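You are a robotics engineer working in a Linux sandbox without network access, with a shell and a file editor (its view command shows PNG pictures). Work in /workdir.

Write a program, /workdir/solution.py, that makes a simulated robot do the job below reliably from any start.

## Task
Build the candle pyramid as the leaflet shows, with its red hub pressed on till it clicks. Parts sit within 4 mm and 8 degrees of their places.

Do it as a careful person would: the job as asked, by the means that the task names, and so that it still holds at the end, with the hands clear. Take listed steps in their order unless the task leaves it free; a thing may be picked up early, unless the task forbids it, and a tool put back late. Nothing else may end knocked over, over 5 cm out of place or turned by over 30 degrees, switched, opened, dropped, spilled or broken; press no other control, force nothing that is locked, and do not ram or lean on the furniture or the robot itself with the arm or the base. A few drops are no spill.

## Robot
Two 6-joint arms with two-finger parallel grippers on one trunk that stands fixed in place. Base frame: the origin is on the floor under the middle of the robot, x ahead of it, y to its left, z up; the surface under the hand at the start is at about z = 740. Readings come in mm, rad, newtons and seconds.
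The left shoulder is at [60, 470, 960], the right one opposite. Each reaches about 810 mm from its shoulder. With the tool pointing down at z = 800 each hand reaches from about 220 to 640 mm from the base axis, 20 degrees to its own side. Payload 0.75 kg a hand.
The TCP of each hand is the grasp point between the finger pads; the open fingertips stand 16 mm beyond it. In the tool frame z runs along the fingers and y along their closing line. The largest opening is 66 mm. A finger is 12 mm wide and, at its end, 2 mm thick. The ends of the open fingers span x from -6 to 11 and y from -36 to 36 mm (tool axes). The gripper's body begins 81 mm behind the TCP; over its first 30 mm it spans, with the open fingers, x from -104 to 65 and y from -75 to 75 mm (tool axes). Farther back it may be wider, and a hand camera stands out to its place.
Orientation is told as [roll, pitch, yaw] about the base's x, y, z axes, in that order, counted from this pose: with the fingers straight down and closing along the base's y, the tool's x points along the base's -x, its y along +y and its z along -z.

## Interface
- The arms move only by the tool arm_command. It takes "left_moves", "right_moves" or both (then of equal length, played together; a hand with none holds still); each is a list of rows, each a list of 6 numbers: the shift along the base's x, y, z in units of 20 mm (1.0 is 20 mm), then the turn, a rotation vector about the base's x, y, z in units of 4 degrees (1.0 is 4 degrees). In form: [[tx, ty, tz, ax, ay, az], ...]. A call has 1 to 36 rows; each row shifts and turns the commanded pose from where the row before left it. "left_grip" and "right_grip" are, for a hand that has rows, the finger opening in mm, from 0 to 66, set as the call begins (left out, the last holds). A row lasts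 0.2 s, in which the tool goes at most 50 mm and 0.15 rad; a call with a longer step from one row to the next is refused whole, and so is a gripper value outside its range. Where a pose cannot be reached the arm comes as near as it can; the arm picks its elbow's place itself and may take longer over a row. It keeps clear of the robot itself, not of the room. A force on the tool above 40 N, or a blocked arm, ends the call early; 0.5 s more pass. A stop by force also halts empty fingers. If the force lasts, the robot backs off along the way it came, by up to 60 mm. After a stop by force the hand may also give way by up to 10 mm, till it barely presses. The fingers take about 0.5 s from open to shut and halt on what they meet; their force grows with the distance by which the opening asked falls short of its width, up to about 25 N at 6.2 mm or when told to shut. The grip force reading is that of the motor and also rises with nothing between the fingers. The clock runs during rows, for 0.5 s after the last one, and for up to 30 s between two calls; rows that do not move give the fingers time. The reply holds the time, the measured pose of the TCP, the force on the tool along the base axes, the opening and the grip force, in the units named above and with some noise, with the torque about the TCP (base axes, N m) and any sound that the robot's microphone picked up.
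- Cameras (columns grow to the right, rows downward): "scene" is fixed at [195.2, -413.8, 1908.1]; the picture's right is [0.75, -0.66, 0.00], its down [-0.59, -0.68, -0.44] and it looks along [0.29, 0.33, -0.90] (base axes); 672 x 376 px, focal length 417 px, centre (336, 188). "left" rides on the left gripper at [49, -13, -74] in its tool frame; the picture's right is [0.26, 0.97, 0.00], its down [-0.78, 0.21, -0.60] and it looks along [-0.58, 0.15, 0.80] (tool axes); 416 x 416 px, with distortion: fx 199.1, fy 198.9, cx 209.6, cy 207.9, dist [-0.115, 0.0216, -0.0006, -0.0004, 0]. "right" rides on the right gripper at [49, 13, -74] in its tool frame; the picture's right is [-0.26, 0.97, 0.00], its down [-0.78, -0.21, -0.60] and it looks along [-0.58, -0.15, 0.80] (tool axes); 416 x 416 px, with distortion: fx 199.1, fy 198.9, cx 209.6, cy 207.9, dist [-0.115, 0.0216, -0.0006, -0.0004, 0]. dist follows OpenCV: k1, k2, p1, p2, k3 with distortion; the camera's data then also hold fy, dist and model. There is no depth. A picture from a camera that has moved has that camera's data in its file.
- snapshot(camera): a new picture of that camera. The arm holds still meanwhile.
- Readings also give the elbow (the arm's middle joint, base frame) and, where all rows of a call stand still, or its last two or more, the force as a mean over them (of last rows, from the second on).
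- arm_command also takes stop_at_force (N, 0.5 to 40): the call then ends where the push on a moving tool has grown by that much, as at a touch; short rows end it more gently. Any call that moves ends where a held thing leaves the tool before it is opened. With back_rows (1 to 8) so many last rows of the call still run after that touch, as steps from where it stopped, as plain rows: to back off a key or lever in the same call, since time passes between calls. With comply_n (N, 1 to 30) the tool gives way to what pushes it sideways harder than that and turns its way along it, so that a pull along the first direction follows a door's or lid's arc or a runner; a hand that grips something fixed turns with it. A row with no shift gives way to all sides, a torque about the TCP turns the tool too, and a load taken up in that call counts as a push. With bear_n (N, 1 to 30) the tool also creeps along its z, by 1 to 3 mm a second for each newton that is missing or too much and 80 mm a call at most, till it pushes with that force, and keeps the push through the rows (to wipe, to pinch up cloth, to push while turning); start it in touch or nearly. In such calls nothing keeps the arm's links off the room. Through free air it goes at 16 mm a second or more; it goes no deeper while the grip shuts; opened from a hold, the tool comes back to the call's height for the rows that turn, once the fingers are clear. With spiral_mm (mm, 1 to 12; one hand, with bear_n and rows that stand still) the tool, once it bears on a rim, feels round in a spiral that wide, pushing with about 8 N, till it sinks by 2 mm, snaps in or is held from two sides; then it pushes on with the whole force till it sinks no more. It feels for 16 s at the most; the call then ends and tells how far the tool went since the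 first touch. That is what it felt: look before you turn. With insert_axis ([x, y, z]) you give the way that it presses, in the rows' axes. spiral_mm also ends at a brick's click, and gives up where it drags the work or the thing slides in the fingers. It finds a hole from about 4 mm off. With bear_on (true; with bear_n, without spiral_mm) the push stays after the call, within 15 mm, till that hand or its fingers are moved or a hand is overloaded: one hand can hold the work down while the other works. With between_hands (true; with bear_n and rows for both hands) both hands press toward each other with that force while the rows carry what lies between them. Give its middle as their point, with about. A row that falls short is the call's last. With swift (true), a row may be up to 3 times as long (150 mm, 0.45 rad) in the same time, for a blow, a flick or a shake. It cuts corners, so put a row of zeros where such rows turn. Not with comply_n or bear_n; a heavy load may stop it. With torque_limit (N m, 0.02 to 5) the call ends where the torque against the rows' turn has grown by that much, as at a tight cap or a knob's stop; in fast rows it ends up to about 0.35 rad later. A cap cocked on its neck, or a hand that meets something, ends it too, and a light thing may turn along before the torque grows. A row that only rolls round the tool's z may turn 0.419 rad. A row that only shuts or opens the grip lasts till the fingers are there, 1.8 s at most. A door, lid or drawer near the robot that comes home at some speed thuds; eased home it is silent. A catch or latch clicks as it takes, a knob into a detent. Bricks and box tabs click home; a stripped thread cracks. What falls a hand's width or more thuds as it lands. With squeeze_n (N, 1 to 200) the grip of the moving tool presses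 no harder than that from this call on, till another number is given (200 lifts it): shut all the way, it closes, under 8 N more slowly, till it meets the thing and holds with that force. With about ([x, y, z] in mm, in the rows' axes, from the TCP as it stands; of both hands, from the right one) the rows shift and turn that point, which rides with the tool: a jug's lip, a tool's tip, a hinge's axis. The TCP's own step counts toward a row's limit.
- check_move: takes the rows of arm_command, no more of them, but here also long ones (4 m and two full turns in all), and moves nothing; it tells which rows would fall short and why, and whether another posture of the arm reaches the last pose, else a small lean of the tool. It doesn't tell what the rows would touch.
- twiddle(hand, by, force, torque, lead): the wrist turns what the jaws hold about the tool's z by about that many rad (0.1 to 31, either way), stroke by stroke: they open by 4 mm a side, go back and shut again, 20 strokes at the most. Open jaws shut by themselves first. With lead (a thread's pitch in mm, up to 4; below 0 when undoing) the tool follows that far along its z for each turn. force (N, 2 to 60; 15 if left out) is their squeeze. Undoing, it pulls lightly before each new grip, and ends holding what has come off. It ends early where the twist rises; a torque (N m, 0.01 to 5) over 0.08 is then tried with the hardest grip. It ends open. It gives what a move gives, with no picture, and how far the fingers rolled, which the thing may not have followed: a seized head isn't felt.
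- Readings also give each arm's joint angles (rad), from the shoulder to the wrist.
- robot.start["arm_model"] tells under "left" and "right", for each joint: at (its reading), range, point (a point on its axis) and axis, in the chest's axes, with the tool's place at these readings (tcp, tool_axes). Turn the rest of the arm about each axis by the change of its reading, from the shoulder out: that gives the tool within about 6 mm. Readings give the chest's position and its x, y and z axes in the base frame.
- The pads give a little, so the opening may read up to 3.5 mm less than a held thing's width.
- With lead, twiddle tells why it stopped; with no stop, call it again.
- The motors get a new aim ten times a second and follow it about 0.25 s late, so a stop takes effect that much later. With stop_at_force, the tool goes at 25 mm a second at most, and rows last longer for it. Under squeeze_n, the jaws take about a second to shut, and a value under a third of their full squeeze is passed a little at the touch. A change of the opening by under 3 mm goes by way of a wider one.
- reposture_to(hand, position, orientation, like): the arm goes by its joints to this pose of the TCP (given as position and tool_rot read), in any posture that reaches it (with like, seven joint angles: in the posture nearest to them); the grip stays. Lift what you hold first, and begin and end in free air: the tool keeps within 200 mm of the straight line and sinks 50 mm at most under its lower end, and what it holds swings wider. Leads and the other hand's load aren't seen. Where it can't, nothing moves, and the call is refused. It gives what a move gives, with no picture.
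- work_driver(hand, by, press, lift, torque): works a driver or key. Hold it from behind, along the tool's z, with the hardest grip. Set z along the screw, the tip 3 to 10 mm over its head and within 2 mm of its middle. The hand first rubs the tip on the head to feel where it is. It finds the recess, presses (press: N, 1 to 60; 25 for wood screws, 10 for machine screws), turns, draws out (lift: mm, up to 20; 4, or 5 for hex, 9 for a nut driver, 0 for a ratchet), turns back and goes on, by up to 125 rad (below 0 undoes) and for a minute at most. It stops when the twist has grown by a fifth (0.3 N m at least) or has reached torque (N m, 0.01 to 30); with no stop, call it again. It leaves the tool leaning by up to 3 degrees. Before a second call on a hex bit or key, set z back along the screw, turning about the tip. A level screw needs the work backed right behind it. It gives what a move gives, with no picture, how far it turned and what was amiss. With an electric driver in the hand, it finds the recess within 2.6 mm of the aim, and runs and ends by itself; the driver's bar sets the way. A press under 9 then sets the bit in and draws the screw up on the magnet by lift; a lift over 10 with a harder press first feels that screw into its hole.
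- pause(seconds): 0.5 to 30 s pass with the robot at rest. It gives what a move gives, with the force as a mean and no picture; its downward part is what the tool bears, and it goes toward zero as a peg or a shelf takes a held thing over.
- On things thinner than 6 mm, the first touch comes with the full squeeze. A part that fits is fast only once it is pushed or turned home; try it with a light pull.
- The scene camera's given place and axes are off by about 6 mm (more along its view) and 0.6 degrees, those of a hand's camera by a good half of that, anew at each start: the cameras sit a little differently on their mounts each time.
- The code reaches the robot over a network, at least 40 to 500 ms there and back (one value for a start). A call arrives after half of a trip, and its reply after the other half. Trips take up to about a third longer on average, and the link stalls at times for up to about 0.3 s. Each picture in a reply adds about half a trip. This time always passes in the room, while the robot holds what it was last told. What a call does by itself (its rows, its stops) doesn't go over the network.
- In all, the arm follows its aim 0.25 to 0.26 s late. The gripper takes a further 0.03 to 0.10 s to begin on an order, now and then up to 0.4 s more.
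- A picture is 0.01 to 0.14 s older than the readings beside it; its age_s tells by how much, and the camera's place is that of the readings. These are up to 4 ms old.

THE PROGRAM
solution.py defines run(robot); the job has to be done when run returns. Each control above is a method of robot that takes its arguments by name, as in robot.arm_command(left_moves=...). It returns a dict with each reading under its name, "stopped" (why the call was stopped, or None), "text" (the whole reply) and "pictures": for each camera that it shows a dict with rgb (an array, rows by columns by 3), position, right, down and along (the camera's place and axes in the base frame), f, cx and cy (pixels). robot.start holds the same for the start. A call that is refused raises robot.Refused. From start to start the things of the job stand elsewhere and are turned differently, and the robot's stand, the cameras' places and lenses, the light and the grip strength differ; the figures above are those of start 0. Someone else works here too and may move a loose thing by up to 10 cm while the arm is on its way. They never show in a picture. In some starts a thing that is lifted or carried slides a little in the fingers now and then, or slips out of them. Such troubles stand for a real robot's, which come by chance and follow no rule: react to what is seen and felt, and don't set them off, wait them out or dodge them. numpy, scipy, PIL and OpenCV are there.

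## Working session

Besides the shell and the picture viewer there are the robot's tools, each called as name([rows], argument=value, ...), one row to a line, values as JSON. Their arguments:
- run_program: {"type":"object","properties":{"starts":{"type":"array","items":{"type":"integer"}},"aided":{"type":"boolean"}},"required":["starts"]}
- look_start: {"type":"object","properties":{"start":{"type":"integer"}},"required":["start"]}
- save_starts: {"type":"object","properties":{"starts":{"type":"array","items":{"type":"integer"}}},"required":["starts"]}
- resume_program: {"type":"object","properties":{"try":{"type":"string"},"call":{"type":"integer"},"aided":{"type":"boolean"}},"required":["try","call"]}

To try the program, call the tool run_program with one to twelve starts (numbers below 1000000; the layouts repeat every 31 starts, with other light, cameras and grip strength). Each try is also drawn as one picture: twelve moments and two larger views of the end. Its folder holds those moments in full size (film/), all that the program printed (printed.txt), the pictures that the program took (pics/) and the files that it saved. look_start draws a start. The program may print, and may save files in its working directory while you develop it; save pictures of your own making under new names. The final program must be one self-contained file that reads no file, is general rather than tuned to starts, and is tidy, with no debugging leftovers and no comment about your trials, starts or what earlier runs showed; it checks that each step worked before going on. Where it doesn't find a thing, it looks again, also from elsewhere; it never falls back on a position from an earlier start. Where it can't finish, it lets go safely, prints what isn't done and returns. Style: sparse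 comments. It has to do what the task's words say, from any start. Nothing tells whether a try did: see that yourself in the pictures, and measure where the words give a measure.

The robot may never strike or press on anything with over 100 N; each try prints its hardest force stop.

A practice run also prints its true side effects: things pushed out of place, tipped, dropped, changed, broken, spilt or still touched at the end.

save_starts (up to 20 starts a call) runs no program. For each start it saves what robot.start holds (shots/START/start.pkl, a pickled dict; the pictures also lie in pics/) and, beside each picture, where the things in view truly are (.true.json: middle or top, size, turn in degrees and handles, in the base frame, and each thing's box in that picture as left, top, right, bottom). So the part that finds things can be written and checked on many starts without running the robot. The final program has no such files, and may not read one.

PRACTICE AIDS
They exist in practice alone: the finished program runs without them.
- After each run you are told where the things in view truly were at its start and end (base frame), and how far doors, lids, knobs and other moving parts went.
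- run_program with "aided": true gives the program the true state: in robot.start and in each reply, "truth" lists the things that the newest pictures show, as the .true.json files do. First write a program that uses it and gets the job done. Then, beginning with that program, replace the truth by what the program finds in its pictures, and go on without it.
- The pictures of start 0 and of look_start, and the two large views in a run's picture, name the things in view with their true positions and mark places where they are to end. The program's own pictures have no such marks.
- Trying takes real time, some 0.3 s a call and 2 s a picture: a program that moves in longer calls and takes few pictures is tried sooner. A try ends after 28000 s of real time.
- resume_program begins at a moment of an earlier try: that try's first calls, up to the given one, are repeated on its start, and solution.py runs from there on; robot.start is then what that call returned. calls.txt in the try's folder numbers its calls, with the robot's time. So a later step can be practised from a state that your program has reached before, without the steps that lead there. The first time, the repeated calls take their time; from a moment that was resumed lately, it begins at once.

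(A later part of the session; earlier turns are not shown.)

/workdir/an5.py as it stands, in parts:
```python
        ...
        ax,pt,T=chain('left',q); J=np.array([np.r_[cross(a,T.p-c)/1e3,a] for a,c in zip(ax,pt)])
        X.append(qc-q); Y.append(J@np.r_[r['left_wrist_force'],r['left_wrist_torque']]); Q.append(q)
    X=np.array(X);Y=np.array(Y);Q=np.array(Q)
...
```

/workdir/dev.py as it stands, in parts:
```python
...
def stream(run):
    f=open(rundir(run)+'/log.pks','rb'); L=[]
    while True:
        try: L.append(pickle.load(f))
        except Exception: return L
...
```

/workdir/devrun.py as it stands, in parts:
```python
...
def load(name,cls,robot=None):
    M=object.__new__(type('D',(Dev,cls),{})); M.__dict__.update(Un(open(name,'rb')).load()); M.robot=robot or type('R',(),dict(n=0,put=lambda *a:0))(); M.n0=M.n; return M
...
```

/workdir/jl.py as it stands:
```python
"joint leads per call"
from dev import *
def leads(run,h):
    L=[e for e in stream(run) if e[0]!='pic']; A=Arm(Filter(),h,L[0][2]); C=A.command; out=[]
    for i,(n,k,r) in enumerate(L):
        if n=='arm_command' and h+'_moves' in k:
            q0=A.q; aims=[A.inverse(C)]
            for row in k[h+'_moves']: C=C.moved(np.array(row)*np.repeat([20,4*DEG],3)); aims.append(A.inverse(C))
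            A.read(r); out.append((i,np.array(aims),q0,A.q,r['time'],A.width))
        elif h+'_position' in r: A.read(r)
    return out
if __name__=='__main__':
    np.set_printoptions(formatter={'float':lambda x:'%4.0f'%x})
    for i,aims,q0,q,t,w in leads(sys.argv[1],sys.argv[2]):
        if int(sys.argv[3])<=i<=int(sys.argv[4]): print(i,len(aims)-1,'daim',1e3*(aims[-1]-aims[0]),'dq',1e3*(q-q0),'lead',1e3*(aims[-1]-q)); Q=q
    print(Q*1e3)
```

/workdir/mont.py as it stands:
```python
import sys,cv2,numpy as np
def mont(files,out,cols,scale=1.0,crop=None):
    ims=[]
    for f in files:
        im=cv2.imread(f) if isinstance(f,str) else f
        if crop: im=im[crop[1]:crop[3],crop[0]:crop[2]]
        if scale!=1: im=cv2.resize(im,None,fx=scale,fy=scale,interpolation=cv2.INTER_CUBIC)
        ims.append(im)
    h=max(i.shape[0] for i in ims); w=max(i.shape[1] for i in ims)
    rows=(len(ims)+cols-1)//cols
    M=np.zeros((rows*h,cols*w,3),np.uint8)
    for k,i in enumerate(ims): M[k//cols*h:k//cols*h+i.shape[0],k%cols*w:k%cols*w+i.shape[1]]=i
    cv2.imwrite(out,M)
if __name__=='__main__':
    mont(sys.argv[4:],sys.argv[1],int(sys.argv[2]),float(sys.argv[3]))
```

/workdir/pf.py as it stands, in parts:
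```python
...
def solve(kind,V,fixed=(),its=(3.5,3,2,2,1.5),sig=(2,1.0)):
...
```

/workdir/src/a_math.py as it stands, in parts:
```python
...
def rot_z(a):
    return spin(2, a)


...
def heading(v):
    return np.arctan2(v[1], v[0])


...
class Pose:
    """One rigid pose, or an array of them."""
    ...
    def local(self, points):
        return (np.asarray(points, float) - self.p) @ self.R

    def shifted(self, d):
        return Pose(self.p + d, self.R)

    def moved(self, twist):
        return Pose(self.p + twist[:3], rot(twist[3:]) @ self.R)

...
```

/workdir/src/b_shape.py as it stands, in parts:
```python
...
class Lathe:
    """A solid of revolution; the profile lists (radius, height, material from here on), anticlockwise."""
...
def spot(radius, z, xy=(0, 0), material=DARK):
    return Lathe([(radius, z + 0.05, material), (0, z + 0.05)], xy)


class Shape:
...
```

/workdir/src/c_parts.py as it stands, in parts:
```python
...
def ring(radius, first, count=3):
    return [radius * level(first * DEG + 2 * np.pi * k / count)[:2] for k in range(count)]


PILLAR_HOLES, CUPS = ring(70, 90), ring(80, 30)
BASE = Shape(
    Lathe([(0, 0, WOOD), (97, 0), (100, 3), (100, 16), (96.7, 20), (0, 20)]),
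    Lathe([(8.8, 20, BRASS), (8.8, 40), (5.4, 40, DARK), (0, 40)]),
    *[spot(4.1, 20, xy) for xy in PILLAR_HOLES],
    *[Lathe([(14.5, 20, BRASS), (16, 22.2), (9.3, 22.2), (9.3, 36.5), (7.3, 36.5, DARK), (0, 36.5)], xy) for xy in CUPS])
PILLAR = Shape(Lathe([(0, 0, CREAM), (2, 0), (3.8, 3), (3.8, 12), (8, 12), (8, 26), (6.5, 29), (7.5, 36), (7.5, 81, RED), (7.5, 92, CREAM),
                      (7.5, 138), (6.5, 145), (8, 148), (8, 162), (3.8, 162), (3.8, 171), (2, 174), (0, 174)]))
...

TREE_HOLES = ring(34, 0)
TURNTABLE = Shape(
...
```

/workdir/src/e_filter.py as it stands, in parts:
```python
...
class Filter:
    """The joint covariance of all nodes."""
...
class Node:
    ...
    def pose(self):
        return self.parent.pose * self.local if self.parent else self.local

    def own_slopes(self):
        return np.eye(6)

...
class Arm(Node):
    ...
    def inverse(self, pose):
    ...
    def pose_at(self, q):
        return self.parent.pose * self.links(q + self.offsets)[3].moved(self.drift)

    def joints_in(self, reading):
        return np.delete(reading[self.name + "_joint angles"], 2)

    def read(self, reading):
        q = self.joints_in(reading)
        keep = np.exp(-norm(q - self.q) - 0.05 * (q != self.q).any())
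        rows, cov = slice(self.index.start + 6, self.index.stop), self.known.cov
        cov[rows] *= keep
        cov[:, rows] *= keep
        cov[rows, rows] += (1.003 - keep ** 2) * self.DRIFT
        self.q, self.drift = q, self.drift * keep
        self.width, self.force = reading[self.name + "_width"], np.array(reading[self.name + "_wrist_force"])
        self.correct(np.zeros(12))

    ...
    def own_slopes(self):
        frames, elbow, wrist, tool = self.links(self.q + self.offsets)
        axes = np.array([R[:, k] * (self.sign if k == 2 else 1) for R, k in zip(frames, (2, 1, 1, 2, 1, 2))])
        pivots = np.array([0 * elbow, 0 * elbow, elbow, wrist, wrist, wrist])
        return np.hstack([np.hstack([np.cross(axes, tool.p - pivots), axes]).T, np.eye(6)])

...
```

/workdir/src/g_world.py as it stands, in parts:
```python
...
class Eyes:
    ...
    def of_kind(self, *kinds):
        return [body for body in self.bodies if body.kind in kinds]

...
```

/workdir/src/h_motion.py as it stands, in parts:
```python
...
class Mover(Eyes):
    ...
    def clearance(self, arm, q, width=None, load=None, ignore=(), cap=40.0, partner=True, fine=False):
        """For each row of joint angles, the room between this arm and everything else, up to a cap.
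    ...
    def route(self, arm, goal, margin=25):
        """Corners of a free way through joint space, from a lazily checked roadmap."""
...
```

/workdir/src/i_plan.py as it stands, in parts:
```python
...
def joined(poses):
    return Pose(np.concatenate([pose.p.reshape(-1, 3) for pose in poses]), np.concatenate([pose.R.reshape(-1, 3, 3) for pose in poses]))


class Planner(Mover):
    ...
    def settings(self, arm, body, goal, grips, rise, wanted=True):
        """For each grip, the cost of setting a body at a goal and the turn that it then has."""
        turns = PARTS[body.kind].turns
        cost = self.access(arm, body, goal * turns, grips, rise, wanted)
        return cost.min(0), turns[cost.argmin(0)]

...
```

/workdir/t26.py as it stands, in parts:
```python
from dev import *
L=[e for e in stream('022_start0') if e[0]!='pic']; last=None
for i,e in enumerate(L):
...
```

View /workdir/v/a.png

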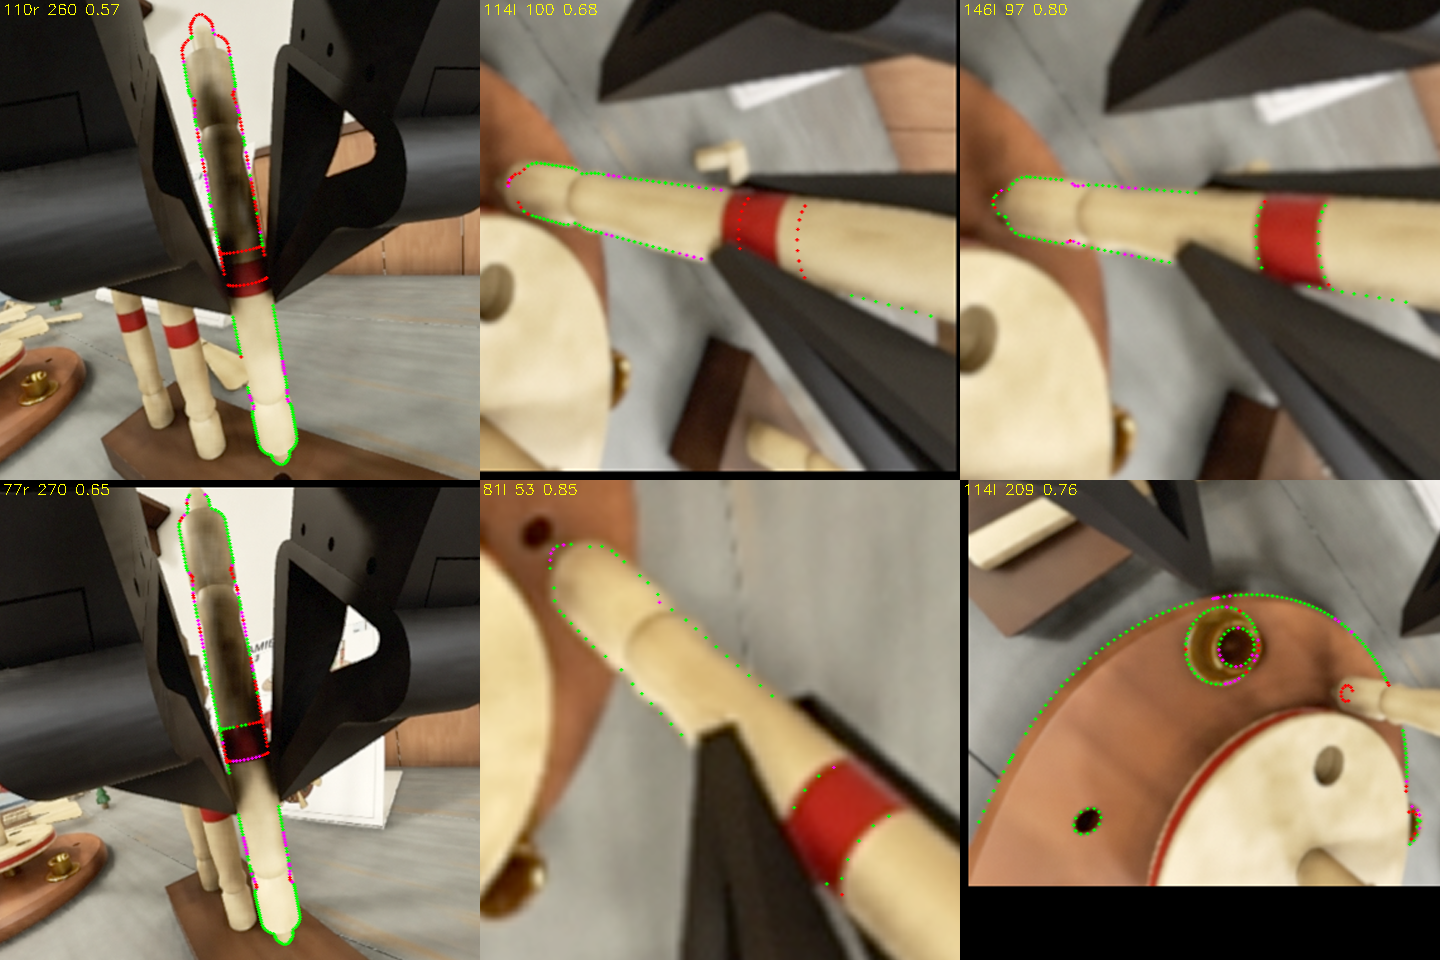

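```bash
cd /workdir; python - <<'E'
p='src/c_parts.py'; s=open(p).read()
i=s.index('PILLAR = Shape'); j=s.index('TREE_HOLES =')
s=s[:i]+'''PILLAR = Shape(Lathe([(0, 0, CREAM), (2.4, 0), (3.9, 3), (3.9, 12), (8, 12), (8, 31), (7.1, 35), (7.1, 80), (7.9, 81, RED), (7.9, 93, CREAM),
                      (7.1, 94), (7.1, 139), (8, 143), (8, 162), (3.9, 162), (3.9, 171), (2.4, 174), (0, 174)]))
YOKE = Shape(
    Lathe([(0, 0, GREEN), (15.6, 0), (15.6, 10), (6.8, 10, DARK), (0, 10)]),
    *[Lathe([(0, 0, GREEN), (11.8, 0), (11.8, 10), (5.9, 10, DARK), (0, 10)], xy) for xy in PILLAR_HOLES],
    *[box((12, 62), (-6.8, 6.8), (0.5, 9.4), GREEN, Pose(R=rot_z(heading(xy)))) for xy in PILLAR_HOLES])
'''+s[j:]
s=s.replace("ring(80, 30)","ring(79.5, 30)").replace("(100, 16), (96.7, 20)","(100, 14.5), (96, 20)").replace("(14.5, 20, BRASS), (16, 22.2), (9.3, 22.2)","(15.3, 20, BRASS), (16, 22), (9.3, 22)").replace("(7.3, 36.5, DARK)","(7.5, 36.5, DARK)").replace("spot(4.1, 20","spot(4, 20")
open(p,'w').write(s)
E
cat > t28.py <<'E'
from devrun import *
for f in ('023_start0/ck_110','023_start1/ck_147','023_start5/ck_189'):
    M=load('runs/'+f+'.pkl',Handler); arm=[a for a in M.arms.values() if a.held][0]; body=arm.held; part=PARTS['pillar']; host=M.bodies[0]
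    for seat in part.seats:
        if seat in [b.seat for b in M.bodies]: continue
        cost, turn = M.settings(arm, body, host.pose * seat, joined([body.local.inv()]), part.entry + HOVER)
        q=arm.solve(host.pose * seat * Pose((0, 0, part.entry + HOVER)) * turn[0] * body.local.inv()); t=time.time()
        print(f,cost,M.clearance(arm,np.array([arm.q,q])),arm.q,q,arm.pose.p,arm.pose_at(q).p,M.route(arm,q) is not None,time.time()-t)
        print([M.clearance(arm,np.array([arm.solve(P.shifted(EZ*z)) for z in (0,20,40,80,120,160)])) for P in (arm.pose,arm.pose_at(q))])
E
python t28.py
```

```text
023_start0/ck_110 [0.06] [27.71  8.66] [ 0.88  0.82  1.28 -0.99  1.48  2.17] [ 0.59  0.96  1.06  1.26  0.68 -1.64] [ 497.28 -213.58  868.71] [552.52   3.33 853.09] False 6.458014965057373
[array([27.71, 27.93, 27.08, 28.82, 32.13, 40.  ]), array([ 8.66, 15.4 , 28.66, 31.39, 39.68, 40.  ])]
023_start0/ck_110 [0.] [27.71  9.  ] [ 0.88  0.82  1.28 -0.99  1.48  2.17] [ 1.16  0.85  1.29 -1.42  0.66  1.87] [ 497.28 -213.58  868.71] [437.52  58.79 853.43] True 1.1300346851348877
[array([27.71, 27.93, 27.08, 28.82, 32.13, 40.  ]), array([ 9.  , 15.5 , 27.37, 40.  , 40.  , 40.  ])]
023_start0/ck_110 [0.] [27.71  9.65] [ 0.88  0.82  1.28 -0.99  1.48  2.17] [ 0.59  0.62  1.76  1.7   0.66 -2.2 ] [ 497.28 -213.58  868.71] [453.16 -66.14 853.37] True 1.1047616004943848
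[array([27.71, 27.93, 27.08, 28.82, 32.13, 40.  ]), array([ 9.65, 14.9 , 29.1 , 40.  , 40.  , 40.  ])]
023_start1/ck_147 [0.] [25.85  9.41] [-0.08  0.63  1.5   0.96  0.95 -1.72] [ 1.05  0.82  1.19 -0.88  1.08  1.76] [ 597.98 -377.54  868.78] [459.69 -39.13 852.09] False 6.0439982414245605
[array([25.85, 25.98, 25.84, 27.11, 30.34, 40.  ]), array([ 9.41, 14.98, 28.89, 40.  , 40.  , 40.  ])]
023_start1/ck_147 [0.] [25.85  9.04] [-0.08  0.63  1.5   0.96  0.95 -1.72] [ 0.93  0.75  1.34 -0.82  1.31  2.07] [ 597.98 -377.54  868.78] [ 465.24 -157.71  852.76] False 5.3828513622283936
[array([25.85, 25.98, 25.84, 27.11, 30.34, 40.  ]), array([ 9.04, 14.24, 15.26, 30.83, 40.  , 40.  ])]
023_start5/ck_189 [0.] [23.96  8.31] [-0.07  0.28  2.09  1.15  0.72 -1.96] [ 1.19  0.86  1.11 -0.79  1.55  2.12] [ 496.42 -384.36  876.22] [373.74 -69.31 855.41] False 7.350462198257446
[array([23.96, 24.03, 23.19, 29.35, 34.04, 40.  ]), array([ 8.31, 14.72, 28.57, 40.  , 40.  , 40.  ])]
023_start5/ck_189 [0.] [23.96 10.25] [-0.07  0.28  2.09  1.15  0.72 -1.96] [ 1.08  0.45  1.91 -1.02  1.07  2.2 ] [ 496.42 -384.36  876.22] [ 379.15 -190.88  854.47] False 5.162838697433472
[array([23.96, 24.03, 23.19, 29.35, 34.04, 40.  ]), array([10.25, 15.1 , 27.01, 38.98, 40.  , 40.  ])]
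```

```bash
cd /workdir; cat > t29.py <<'E'
from dev import *
for run in sorted(glob.glob('runs/013*')+glob.glob('runs/012*')):
    S=stream(run[5:]); r=[e for e in S if e[0]=='pic'][-1][2]; B=[(k,s,Pose(*x)) for k,s,x,lost,par in r['bodies'] if s is not None and not lost]
    out=''
    for k,s,x in B:
        if k=='rack':
            out+=' R%d:'%(s-9)+''.join('%s(%.0f,%.0f,%.0f)'%(kk[0],*x.local(y.p)[:2],y.p[2]-740) for kk,_,y in B if kk!='rack' and abs(x.local(y.p)[0])<150 and abs(x.local(y.p)[1])<35)
    print(int(run.split('t')[-1])%31,out,[x.p[:2].round() for k,s,x in B if k in('hub','leaflet')])
for n in (0,4,9):
    print(n,{f.split('_')[-1][:5]:[t['name'].split()[-1][:2] for t in (lambda j:j if isinstance(j,list) else list(j.values())[0])(json.load(open(f)))].count('va') for f in glob.glob(f'shots/{n}/pics/*.true.json')})
E
python t29.py | sed 's/array//g'; cat t20.py | head -30
```

```text
0  R1:t(2,33,1)c(-127,7,4)c(-81,6,4)c(-36,5,4) R0:p(55,0,14)p(10,1,15)p(101,0,14) R2:v(75,-13,25)v(24,-13,26)v(-76,-17,25) [([694., -65.]), ([ 351., -341.])]
3  R2:v(-125,12,26)v(-74,12,25)v(127,12,24) R0:p(101,-0,14)p(10,0,14)p(56,0,14)v(65,-0,16) R0: [([619.,  96.]), ([ 236., -483.])]
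4  []
10  R2:v(74,-13,26)v(-26,-13,26)v(-127,-13,26) R1:t(-66,31,2)c(38,-1,6)c(82,-3,4)c(129,-5,4) R0:p(101,0,14)p(55,0,14)p(10,0,14) [([750.,  54.]), ([ 405., -437.])]
12  R2:v(-126,13,25)v(-24,13,26) R0:p(56,0,14)p(101,0,14)p(10,0,14) [([686., -87.]), ([ 362., -475.])]
19  R0:p(10,1,15)p(55,1,15)p(101,1,14) R1: R2:v(27,12,25)v(-126,12,26)v(-75,12,25)v(128,12,25)v(77,12,25) [([ 584., -139.]), ([ 313., -515.])]
16  R2:v(-76,12,25) R0:p(101,0,14)p(55,0,14)p(10,1,14) [([669.,  -8.]), ([ 330., -455.])]
17  R2: R0:p(10,1,14)p(55,1,14)p(100,1,14) R1:c(34,0,6)c(124,-0,4)c(78,-1,4) [([697., -66.]), ([ 305., -483.])]
20  R2:v(-75,12,25)v(-24,13,26)v(26,13,25) R1:c(-32,-0,4)c(-122,1,4)c(-76,1,4) R0:p(9,0,14)p(100,0,13)p(55,0,14) [([727., -27.]), ([ 367., -424.])]
23  R1:c(-38,0,6)c(-84,0,5)c(-130,1,5) R2:v(28,12,26) R0:p(-101,-0,14)p(-55,-0,14)p(-10,-1,14) [([730., -76.]), ([ 367., -395.])]
25  R2:v(-24,11,24)v(83,11,24)v(-128,11,24)v(28,10,24)v(-77,12,24) R0:p(56,0,14)p(12,0,14) [([ 579., -170.]), ([ 304., -524.])]
27  R1: R0:p(100,1,14)p(55,1,14)p(10,1,14) R2:v(75,-12,25)v(25,-12,26)v(-25,-12,25) [([638., -40.]), ([ 468., -548.])]
3  R0:p(101,0,14)p(10,1,15)p(55,1,15) R2:v(-125,12,25)v(26,12,26)v(126,11,25)v(-75,12,25) R1: [([619.,  97.]), ([ 237., -481.])]
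4  R2:v(124,-12,26) R0:p(10,1,14)p(56,0,14)p(101,1,14) R1:c(-128,0,5)c(-38,-0,5)c(-83,0,5) [([ 726., -171.]), ([ 364., -681.])]
from devrun import *
M=load('runs/013_start116/state.pkl',Handler)
for b in M.bodies:
    if b.shape: b.shape=[s for s in SHAPES if len(s.pieces)==len(b.shape.pieces) and abs(s.radius-b.shape.radius)<.5][0]
    print(b.kind,b.pose.p.round(),round(b.trust,2),end='; ')
base=M.bodies[0]
for kind in ('turntable','tree','pillar','yoke','candle','hub','vane'):
    t=time.time(); part=PARTS[kind]; host=M.of_kind(part.host)[0]
    print(kind)
    for arm in M.arms.values():
        for b in M.of_kind(kind):
            if b.shape: print(' take',arm.name,M.takings(arm,b)[0][:14])
        for seat in part.seats: print('  set',arm.name,M.settings(arm,b,host.pose*seat,part.grips,part.entry+HOVER)[0][:14])
    for b,seat in zip(M.of_kind(kind),part.seats): b.put(host,seat,variances(1,1))
    print(time.time()-t)Traceback (most recent call last):
  File "/workdir/t29.py", line 10, in <module>
    print(n,{f.split('_')[-1][:5]:[t['name'].split()[-1][:2] for t in (lambda j:j if isinstance(j,list) else list(j.values())[0])(json.load(open(f)))].count('va') for f in glob.glob(f'shots/{n}/pics/*.true.json')})
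                                                                      ~~~~~~~~~~~~~~~~~~~~~~~~~~~~~~~~~~~~~~~~~~~~~~~~~~~~~~~~~~~^^^^^^^^^^^^^^^^^^^^
TypeError: 'float' object is not iterable
```

```bash
cd /workdir; cat > t30.py <<'E'
from devrun import *
M=load('runs/023_start0/ck_110.pkl',Handler)
for a in M.arms.values(): a.held=None
SH=dict(base=BASE,turntable=TURNTABLE,tree=TREE,pillar=PILLAR,yoke=YOKE,candle=CANDLE,hub=HUB,vane=VANE); base=M.bodies[0]; L,R=M.arms.values()
def test(x,y,yaw):
    for b in M.bodies: b.shape=None
    base.shape=BASE; base.parent=None; base.local=Pose((x,y,740),rot_z(yaw*DEG)); out=''
    for kind in ('turntable','tree','pillar','yoke','candle','hub','vane'):
        part=PARTS[kind]; host=M.of_kind(part.host)[0]; b=M.of_kind(kind)[0]
        for arm in dict(tree=[L],candle=[L,R],vane=[L]).get(kind,[R]):
            n=sum(np.isfinite(M.settings(arm,b,host.pose*seat,part.grips,part.entry+HOVER)[0]).any() for seat in part.seats); out+=str(n)
        for b,seat in zip(M.of_kind(kind),part.seats): b.shape=SH[kind]; b.parent=host; b.local=seat
    return out
print('turntable treesL pillars yoke candL candR hub vanes')
for x in (300,380,450,520,590): print(x,[test(x,y,int(sys.argv[1])) for y in (120,40,-40,-120,-200)])
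E
python t30.py 0 > v/o1 & python t30.py 60 > v/o2; wait; cat v/o1 v/o2
```

```text
turntable treesL pillars yoke candL candR hub vanes
300 ['13313116', '13312216', '13312216', '12312313', '11311311']
380 ['13313116', '13312216', '13312216', '11312212', '11311310']
450 ['13213216', '13312216', '12312213', '11311211', '11311210']
520 ['12212114', '12312214', '11311211', '11311210', '10311210']
590 ['02101104', '12211212', '11311211', '10311210', '10310210']
turntable treesL pillars yoke candL candR hub vanes
300 ['13313216', '12312216', '12312216', '12311313', '11311311']
380 ['13312216', '12312216', '12312216', '12311312', '12311310']
450 ['12212116', '12312216', '12312213', '12312311', '10311310']
520 ['12202114', '12212114', '12312211', '12311210', '10311310']
590 ['02102104', '12202112', '12212111', '10211110', '10310210']
```

```bash
cd /workdir; cat > t31.py <<'E'
from jl import *
for run,h in (('023_start5','right'),('021_start0','left'),('022_start0','right'),('023_start1','right')):
    L=[e for e in stream(run) if e[0]!='pic']; A=Arm(Filter(),h,L[0][2]); X=[];Y=[]
    D=leads(run,h)
    if run[:3] in('021','022'):
        from devrun import load
        M=load('runs/'+{'021':'017_start0/ck_112','022':'021_start0/ck_214'}[run[:3]]+'.pkl',Handler); C=M.arms[h].command; D=[]
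        for i,(n,k,r) in enumerate(L):
            if n=='arm_command' and h+'_moves' in k:
                for row in k[h+'_moves']: C=C.moved(np.array(row)*np.repeat([20,4*DEG],3))
                D.append((i,[A.inverse(C)],0,A.joints_in(r),0,r[h+'_width']))
    for i,aims,q0,q,t,w in D:
        A.q=q; r=L[i][2]; J=A.own_slopes()[:,:6]; W=np.r_[np.array(r[h+'_wrist_force'])/1000,r[h+'_wrist_torque']]
        if w<40: X.append(aims[-1]-q); Y.append(-J.T@W)
    X=np.array(X);Y=np.array(Y)
    print(run,len(X),' '.join('[k %.0f off %.1f sd %.1f r %.2f]'%(1/p[0],1e3*p[1],1e3*np.std(X[:,j]-np.polyval(p,Y[:,j])),np.corrcoef(X[:,j],Y[:,j])[0,1]) for j in range(6) for p in [np.polyfit(Y[:,j],X[:,j],1)]),'range',np.ptp(Y,axis=0))
E
python t31.py
```

```text
023_start5 82 [k 358 off 5.5 sd 5.9 r 0.31] [k 215 off -8.8 sd 7.3 r 0.89] [k 262 off -20.3 sd 7.3 r 0.74] [k 72 off 1.2 sd 6.8 r 0.80] [k 1458 off -0.6 sd 6.0 r 0.11] [k 28 off 8.3 sd 6.8 r 0.39] range [ 3.19 13.15  8.88  2.66  4.55  0.46]
021_start0 46 [k 501 off 0.8 sd 5.1 r 0.46] [k 214 off -13.9 sd 10.4 r 0.65] [k 557 off -20.7 sd 6.2 r 0.51] [k 159 off 1.8 sd 4.0 r 0.54] [k 741 off 1.5 sd 6.1 r 0.38] [k 26 off 5.5 sd 3.8 r 0.58] range [ 4.78 10.1   6.35  1.95  6.74  0.28]
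022_start0 63 [k 891 off -0.7 sd 4.0 r 0.41] [k 150 off -0.4 sd 6.3 r 0.93] [k 237 off -38.4 sd 5.9 r 0.70] [k 6007 off -2.5 sd 4.7 r 0.01] [k 2098 off 0.4 sd 3.3 r 0.23] [k 167 off 10.3 sd 6.5 r 0.06] range [5.88 7.58 4.74 1.43 5.44 0.29]
023_start1 77 [k 1569 off 6.0 sd 4.6 r 0.12] [k 164 off -9.3 sd 8.5 r 0.71] [k 292 off -15.3 sd 8.9 r 0.54] [k 155 off 4.1 sd 7.0 r 0.31] [k 5976 off -4.4 sd 6.5 r 0.03] [k 31 off 8.0 sd 6.6 r 0.38] range [4.25 6.71 5.97 1.43 4.95 0.4 ]
```

```bash
cd /workdir; ls; wc -l src/*; cat src/a_math.py src/b_shape.py src/c_parts.py
```

```text
__pycache__
an1.py
an2.py
an3.py
an4.py
an5.py
ba.py
cal_005_start0.pkl
cal_007_start3.pkl
cal_007_start40.pkl
cal_007_start52.pkl
cal_011_start5.pkl
cal_011_start7.pkl
col.py
col_012_start62.npz
col_012_start81.npz
col_013_start109.npz
col_013_start110.npz
col_013_start113.npz
col_013_start116.npz
col_013_start97.npz
colours.txt
dev.py
devrun.py
ev1.py
ev2.py
g2.pkl
jl.py
jl2.py
kin.py
lay.py
lay.txt
lay2.py
mkcal.py
mont.py
near_014_start0.npz
near_014_start2.npz
near_015_start2.npz
near_016_start0.npz
near_016_start2.npz
near_017_start0.npz
near_017_start2.npz
near_021_start0.npz
near_022_start0.npz
o.sh
pf.py
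pics
rep.py
runs
sh.py
shots
sim0.py
solution.py
src
start0
t1.py
t10.py
t11.py
t12.py
t13.py
t14.py
t15.py
t16.py
t17.py
t18.py
t19.py
t2.py
t20.py
t21.py
t22.py
t23.py
t24.py
t25.py
t26.py
t27.py
t28.py
t29.py
t3.py
t30.py
t31.py
t4.py
t5.py
t6.py
t7.py
t8.py
t9.py
tr.py
train.py
v
xlib.py
zo.py
  146 src/a_math.py
  173 src/b_shape.py
   79 src/c_parts.py
  286 src/d_vision.py
  238 src/e_filter.py
  130 src/f_detect.py
  115 src/g_world.py
  278 src/h_motion.py
  100 src/i_plan.py
  148 src/j_handle.py
 1693 total
"""Builds the candle pyramid with two soft arms.

Every part has a 3D model whose outline is fitted to the pictures.  One Kalman filter holds the poses of all parts
and the errors of both arms, so each picture also calibrates the robot.  While one hand sets a part, the other
watches from the side.
"""
import functools
import itertools

import cv2
import numpy as np
from scipy.sparse.csgraph import dijkstra
from scipy.spatial import ConvexHull

DEG = np.pi / 180
EX, EY, EZ = np.eye(3)
TABLE_Z = 740.0
HANDS = ("left", "right")
OTHER = {"left": "right", "right": "left"}
norm = np.linalg.norm
cv2.setNumThreads(1)


# ---------------------------------------------------------------- poses

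def vec(*values):
    return np.array(values, float)


def unit(v):
    return v / max(norm(v), 1e-12)


def cross(a, b):
    return vec(a[1] * b[2] - a[2] * b[1], a[2] * b[0] - a[0] * b[2], a[0] * b[1] - a[1] * b[0])


def skew(v):
    return np.array([[0, -v[2], v[1]], [v[2], 0, -v[0]], [-v[1], v[0], 0]], float)


def rot(w):
    return cv2.Rodrigues(np.asarray(w, float))[0]


def rotvec(R):
    w = vec(R[2, 1] - R[1, 2], R[0, 2] - R[2, 0], R[1, 0] - R[0, 1]) / 2
    s, c = norm(w), (np.trace(R) - 1) / 2
    if s < 1e-4 and c < 0:
        return cv2.Rodrigues(np.ascontiguousarray(R))[0].ravel()
    return w * (np.arctan2(s, c) / s if s > 1e-12 else 1.0)


def spin(axis, a):
    """Rotation matrices about a coordinate axis, for one angle or many."""
    j, k = (axis + 1) % 3, (axis + 2) % 3
    R = np.zeros(np.shape(a) + (3, 3))
    R[..., axis, axis] = 1
    R[..., j, j] = R[..., k, k] = np.cos(a)
    R[..., k, j] = np.sin(a)
    R[..., j, k] = -R[..., k, j]
    return R


def rot_x(a):
    return spin(0, a)


def rot_y(a):
    return spin(1, a)


def rot_z(a):
    return spin(2, a)


def wrap(a, period=2 * np.pi):
    return (a + period / 2) % period - period / 2


def heading(v):
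    return np.arctan2(v[1], v[0])


def level(a):
    return np.stack([np.cos(a), np.sin(a), 0 * a], -1)


def angle_between(a, b):
    return np.arctan2(norm(cross(a, b)), a @ b)


def turn_onto(a, b):
    return rot(unit(cross(a, b)) * angle_between(a, b))


class Pose:
    """One rigid pose, or an array of them."""
    __slots__ = ("p", "R")

    def __init__(self, p=(0, 0, 0), R=None):
        self.p = np.array(p, float)
        self.R = np.eye(3) if R is None else R
        if self.p.ndim > 1 or self.R.ndim > 2:
            count = np.broadcast_shapes(self.p.shape[:-1], self.R.shape[:-2])
            self.p, self.R = np.broadcast_to(self.p, count + (3,)), np.broadcast_to(self.R, count + (3, 3))

    def __mul__(self, other):
        return Pose(self.p + (self.R @ other.p[..., None])[..., 0], self.R @ other.R)

    def __getitem__(self, index):
        return Pose(self.p[index], self.R[index])

    def __call__(self, points):
        return np.asarray(points, float) @ self.R.swapaxes(-1, -2) + (self.p[..., None, :] if self.p.ndim > 1 else self.p)

    def inv(self):
        return Pose(-(self.p[..., None, :] @ self.R)[..., 0, :], self.R.swapaxes(-1, -2))

    def local(self, points):
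        return (np.asarray(points, float) - self.p) @ self.R

    def shifted(self, d):
        return Pose(self.p + d, self.R)

    def moved(self, twist):
        return Pose(self.p + twist[:3], rot(twist[3:]) @ self.R)

    def twist_to(self, other):
        return np.concatenate([other.p - self.p, rotvec(other.R @ self.R.T)])

    def tilt(self):
        return angle_between(self.R[:, 2], EZ)


def lever(arm):
    """Carries a twist to a point that lies `arm` away."""
    M = np.eye(6)
    M[:3, 3:] = -skew(arm)
    return M


def in_axes(R):
    M = np.zeros((6, 6))
    M[:3, :3] = M[3:, 3:] = R
    return M


# ---------------------------------------------------------------- solids

TABLE, WOOD, DARK, BRASS, CREAM, RED, GREEN, RACK, BLACK, PALE, ANY = range(11)


class Lathe:
    """A solid of revolution; the profile lists (radius, height, material from here on), anticlockwise."""

    def __init__(self, profile, xy=(0, 0)):
        rows, material = [], None
        for row in profile:
            material = row[2] if len(row) > 2 else material
            rows.append((row[0], row[1], material))
        self.r, self.z, material = np.array(rows, float).T
        self.material = material[:-1].astype(int)
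        self.origin = vec(*xy, 0)
        self.dr, self.dz = np.diff(self.r), np.diff(self.z)
        self.flat = np.abs(self.dz) < 1e-6
        self.slope = self.dr / np.where(self.flat, 1, self.dz)
        self.centre = self.origin + EZ * (self.z.min() + self.z.max()) / 2
        self.radius = np.hypot(self.r, self.z - self.centre[2]).max()

    def cast(self, eye, rays):
        o = eye - self.origin
        dx, dy, dz = rays[:, :1], rays[:, 1:2], rays[:, 2:]
        r_eye = self.r[:-1] + self.slope * (o[2] - self.z[:-1])
        a = dx * dx + dy * dy - (self.slope * dz) ** 2
        b = o[0] * dx + o[1] * dy - r_eye * self.slope * dz
        c = o[0] ** 2 + o[1] ** 2 - r_eye ** 2
        with np.errstate(all="ignore"):
            t = c / (np.sign(self.dz) * np.sqrt(b * b - a * c) - b)
            s = (o[2] + t * dz - self.z[:-1]) / self.dz
            f = self.flat
            if f.any():
                t[:, f] = tf = (self.z[:-1][f] - o[2]) / dz
                s[:, f] = (np.hypot(o[0] + tf * dx, o[1] + tf * dy) - self.r[:-1][f]) / self.dr[f]
            t = np.where((s >= 0) & (s <= 1) & (t > 1), t, np.inf)
        return t.min(1), self.material[t.argmin(1)]

    def edges(self, eye, step):
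        o = eye - self.origin
        rho, phi = np.hypot(o[0], o[1]) + 1e-9, heading(o)
        need = self.dz * self.r[:-1] + self.dr * (o[2] - self.z[:-1])
        points, tangents = [], []
        for i in np.flatnonzero(np.abs(need) < np.abs(self.dz) * rho):
            n = max(1, round(np.hypot(self.dr[i], self.dz[i]) / step))
            s = (np.arange(n)[:, None] + 0.5) / n
            half = np.arccos(need[i] / (self.dz[i] * rho))
            for out in (level(phi + half), level(phi - half)):
                along = out * self.dr[i] + EZ * self.dz[i]
                points.append(out * self.r[i] + EZ * self.z[i] + s * along)
                tangents.append(np.broadcast_to(along, (n, 3)))
        last = len(self.dz) - 1
        for i in np.flatnonzero(self.r > 0.8):
            n = max(12, int(2 * np.pi * self.r[i] / step))
            a = np.arange(n) * 2 * np.pi / n
            below, above = max(i - 1, 0), min(i, last)
            front = [self.dz[k] * rho * np.cos(a) > need[k] for k in (below, above)]
            plain = below != above and self.material[below] == self.material[above]
            a = a[front[0] ^ front[1] if plain else front[0] | front[1]] + phi
            c, s = np.cos(a), np.sin(a)
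            points.append(np.stack([self.r[i] * c, self.r[i] * s, 0 * a + self.z[i]], 1))
            tangents.append(np.stack([-s, c, 0 * a], 1))
        return np.concatenate(points) + self.origin, np.concatenate(tangents)

    def distance(self, points):
        d = points - self.origin
        r, z = np.hypot(d[:, :1], d[:, 1:2]) - self.r[:-1], d[:, 2:] - self.z[:-1]
        s = np.clip((r * self.dr + z * self.dz) / (self.dr ** 2 + self.dz ** 2), 0, 1)
        gap = np.hypot(r - s * self.dr, z - s * self.dz).min(1)
        inside = (((z > 0) != (z > self.dz)) & (r < self.slope * z)).sum(1) % 2 == 1
        return np.where(inside, -gap, gap)

    def corners(self):
        ring = np.array([level(a) for a in np.arange(12) * np.pi / 6])
        return np.concatenate([ring * r + EZ * z for r, z in zip(self.r, self.z)]) + self.origin


class Convex:
    def __init__(self, points, material):
        self.points = np.array(points, float)
        hull = ConvexHull(self.points)
        _, first, face = np.unique(hull.equations.round(3) + 0.0, axis=0, return_index=True, return_inverse=True)
        face = face.ravel()
        self.normals, self.offsets = hull.equations[first, :3], hull.equations[first, 3]
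        lines = [(np.delete(tri, k), (face[i], face[j])) for i, tri in enumerate(hull.simplices)
                 for k, j in enumerate(hull.neighbors[i]) if face[i] < face[j]]
        self.ends = self.points[np.array([line[0] for line in lines])]
        self.faces = np.array([line[1] for line in lines])
        self.material = material
        self.centre = (self.points.min(0) + self.points.max(0)) / 2
        self.radius = norm(self.points - self.centre, axis=1).max()

    def cast(self, eye, rays):
        rate = rays @ self.normals.T
        with np.errstate(all="ignore"):
            t = -(self.normals @ eye + self.offsets) / rate
        enter, leave = np.where(rate < 0, t, -np.inf).max(1), np.where(rate > 0, t, np.inf).min(1)
        return np.where((enter <= leave) & (enter > 0), enter, np.inf), np.full(len(rays), self.material)

    def edges(self, eye, step):
        front = (self.normals @ eye + self.offsets > 0)[self.faces]
        ends = self.ends[front[:, 0] ^ front[:, 1]]
        along = ends[:, 1] - ends[:, 0]
        count = np.round(norm(along, axis=1) / step + 0.2).astype(int)
        line = np.repeat(np.arange(len(ends)), count)
        s = (np.arange(len(line)) - (np.cumsum(count) - count)[line] + 0.5) / count[line]
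        return ends[line, 0] + s[:, None] * along[line], along[line]

    def distance(self, points):
        return (points @ self.normals.T + self.offsets).max(1)

    def corners(self):
        return self.points


def box(x, y, z, material, pose=Pose()):
    return Convex(pose(list(itertools.product(x, y, z))), material)


def spot(radius, z, xy=(0, 0), material=DARK):
    return Lathe([(radius, z + 0.05, material), (0, z + 0.05)], xy)


class Shape:
    def __init__(self, *pieces):
        self.pieces = pieces
        self.materials = {int(m) for piece in pieces for m in np.ravel(piece.material)}
        self.corners = np.concatenate([piece.corners() for piece in pieces])
        self.centre = (self.corners.min(0) + self.corners.max(0)) / 2
        self.radius = norm(self.corners - self.centre, axis=1).max() * 1.02

    def skin(self):
        """Points spread over the surface."""
        eyes = self.centre + 1000 * np.array([*itertools.product((-1, 1), repeat=3), EX, EY, EZ])
        points = np.concatenate([piece.edges(eye, 4)[0] for piece in self.pieces for eye in eyes])
        return points[np.unique((points / 7).round(), axis=0, return_index=True)[1]]

    def distance(self, points, limit):
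        """Distance of each point from the solid, exact up to its limit."""
        result = limit.copy()
        for piece in self.pieces:
            near = np.flatnonzero(norm(points - piece.centre, axis=1) - piece.radius < result)
            if len(near):
                result[near] = np.minimum(result[near], piece.distance(points[near]))
        return result


def passes(ball, eye, rays):
    d = ball.centre - eye
    gap = d @ d - ball.radius ** 2
    return np.flatnonzero(rays @ d > (np.sqrt(gap) if gap > 0 else -np.inf))


def cast(scene, eye, rays):
    """Distance, scene index and material that each unit ray meets first; the scene lists (shape, pose)."""
    depth = np.full(len(rays), np.inf)
    owner, material = np.full(len(rays), -1), np.full(len(rays), ANY)
    for k, (shape, pose) in enumerate(scene):
        o, local = pose.local(eye), rays @ pose.R
        near = passes(shape, o, local)
        local = local[near]
        for piece in shape.pieces if len(near) else ():
            some = passes(piece, o, local)
            if len(some):
                t, m = piece.cast(o, local[some])
                nearer = t < depth[near[some]]
                hit = near[some][nearer]
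                depth[hit], owner[hit], material[hit] = t[nearer], k, m[nearer]
    return depth, owner, material


# ---------------------------------------------------------------- the parts (mm, z up as they stand)

PIXEL_ORIGIN = -0.5


def ring(radius, first, count=3):
    return [radius * level(first * DEG + 2 * np.pi * k / count)[:2] for k in range(count)]


PILLAR_HOLES, CUPS = ring(70, 90), ring(79.5, 30)
BASE = Shape(
    Lathe([(0, 0, WOOD), (97, 0), (100, 3), (100, 14.5), (96, 20), (0, 20)]),
    Lathe([(8.8, 20, BRASS), (8.8, 40), (5.4, 40, DARK), (0, 40)]),
    *[spot(4, 20, xy) for xy in PILLAR_HOLES],
    *[Lathe([(15.3, 20, BRASS), (16, 22), (9.3, 22), (9.3, 36.5), (7.5, 36.5, DARK), (0, 36.5)], xy) for xy in CUPS])
PILLAR = Shape(Lathe([(0, 0, CREAM), (2.4, 0), (3.9, 3), (3.9, 12), (8, 12), (8, 31), (7.1, 35), (7.1, 80), (7.9, 81, RED), (7.9, 93, CREAM),
                      (7.1, 94), (7.1, 139), (8, 143), (8, 162), (3.9, 162), (3.9, 171), (2.4, 174), (0, 174)]))
YOKE = Shape(
    Lathe([(0, 0, GREEN), (15.6, 0), (15.6, 10), (6.8, 10, DARK), (0, 10)]),
    *[Lathe([(0, 0, GREEN), (11.8, 0), (11.8, 10), (5.9, 10, DARK), (0, 10)], xy) for xy in PILLAR_HOLES],
    *[box((12, 62), (-6.8, 6.8), (0.5, 9.4), GREEN, Pose(R=rot_z(heading(xy)))) for xy in PILLAR_HOLES])
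TREE_HOLES = ring(34, 0)
TURNTABLE = Shape(
    Lathe([(0, 0, BRASS), (3, 0), (3.8, 1), (3.8, 24), (0, 24)]),
    Lathe([(0, 24, CREAM), (52, 24), (52, 27, RED), (52, 33.7, CREAM), (52, 37), (0, 37)]),
    Lathe([(0, 37, CREAM), (7, 37), (7, 101.5), (6, 104), (7.3, 116), (4.7, 124.4), (0, 124.4)]),
    Lathe([(0, 124.4, BRASS), (3.7, 124.4), (3.7, 196), (2.3, 196), (2.3, 205), (1, 208), (0, 208)]),
    *[spot(7.2, 37, xy) for xy in TREE_HOLES])
TREE = Shape(Lathe([(0, 0, CREAM), (5.8, 0), (6.8, 1), (6.8, 16, GREEN), (14, 16), (14, 23.6), (6.5, 34), (11, 34), (4, 47.5), (8, 47.5),
                    (0.6, 64), (0, 64)]))
CANDLE = Shape(Lathe([(0, 0, RED), (6, 0), (7, 1), (7, 68), (2, 75), (0, 75)]))
SLOT_RADIUS = 20.5
HUB = Shape(Lathe([(0, 0, RED), (30, 0), (30, 26), (0, 26)]),
            *[box((SLOT_RADIUS - 4.5, SLOT_RADIUS + 4.5), (-3, 3), (25.9, 26.05), DARK, Pose(R=rot_z(k * np.pi / 3))) for k in range(6)])
VANE = Shape(
    box((-6, 40), (-4, 4), (0, 8), CREAM), box((-4.2, 4.2), (-2.7, 2.7), (-17, 0), CREAM),
    Convex(Pose((0, 0, 4), rot_x(35 * DEG))([(x, side * y, z) for x, y in ((36, 5), (104, 22), (108.5, 20.5), (110, 17))
                                             for side in (-1, 1) for z in (-1.3, 1.3)]), CREAM))
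RACKS = [Shape(box((-x / 2, x / 2), (-y / 2, y / 2), (0, z), RACK)) for x, y, z in ((252, 64, 26), (296, 44, 16), (300, 53, 24))]
LEAFLET = Shape(box((0, 3), (-210, 210), (0, 297), PALE, Pose(R=rot_y(30 * DEG))))


@functools.lru_cache(16)
def fingers(width):
    blade = vec((-1.5, 0, 16), (8.05, 0, 16), (-1.5, 2.55, 16), (8.05, 2.55, 16),
                (-21.9, 5.7, -40), (19.5, 5.7, -40), (-21.9, 26.7, -40), (19.5, 26.7, -40))
    return Shape(*[Convex((blade + EY * width / 2) * (1, side, 1), BLACK) for side in (-1, 1)])


@functools.lru_cache(16)
def hand_body(width):
    root = vec((-22.5, 5, -39), (21, 5, -39), (-22.5, 27, -39), (21, 28, -39),
               (-30, 6, -56), (29, 6, -52), (-30, 30, -56), (29, 31, -52),
               (-28, 6, -74), (24, 6, -74), (-28, 29, -74), (24, 29, -74))
    return Shape(*[Convex((root + EY * width / 2) * (1, side, 1), BLACK) for side in (-1, 1)],
                 box((-30, 22), (-77, 77), (-97, -72), BLACK), box((-36, 22), (-30, 30), (-230, -97), BLACK),
                 box((-114, -36), (-25, 25), (-136, -97), BLACK))


@functools.lru_cache(16)
def hand_balls(width):
    """The gripper as balls (x, y, z, radius), with a margin that grows away from the fingertips."""
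    balls = [(52, y, -79, 19) for y in (-13, 13)] + [(32, 0, -86, 14), (-52, 0, -124, 18), (-10, 0, -115, 38), (-10, 0, -152, 42)]
    balls += [(x, y, -84, 19) for x in (-17, 8) for y in np.linspace(-64, 64, 7)]
    balls += [(x, y, -116, 24) for x in (-97, -76) for y in (-11, 11)]
    for back in (1.8, 7, 14, 24, 36, 51, 68):
        r = min(1.4 + 0.18 * back, 14)
        balls += [(x, side * (width / 2 + min(0.1 * back, 6) + r), 16 - back, r) for side in (-1, 1)
                  for x in np.linspace(-1.5 - 0.365 * back + 0.8 * r, 8.05 + 0.25 * back - 0.8 * r, 3)]
    return np.array(balls)


CAMERA_BODY = Shape(box((26, 70), (-34, 34), (-104, -62), BLACK))
UPPER_LINK, LOWER_LINK = Shape(box((-45, 45), (-45, 45), (0, 345), BLACK)), Shape(box((-42, 42), (-42, 42), (-100, 300), BLACK))
STAND_EDGE = 178, 838
STAND = Shape(box((-400, STAND_EDGE[0]), (-640, 640), (0, STAND_EDGE[1]), BLACK),
              *[Lathe([(0, 836, BLACK), (105, 836), (75, 900), (60, 1010), (0, 1010)], (60, y)) for y in (-470, 470)])
```

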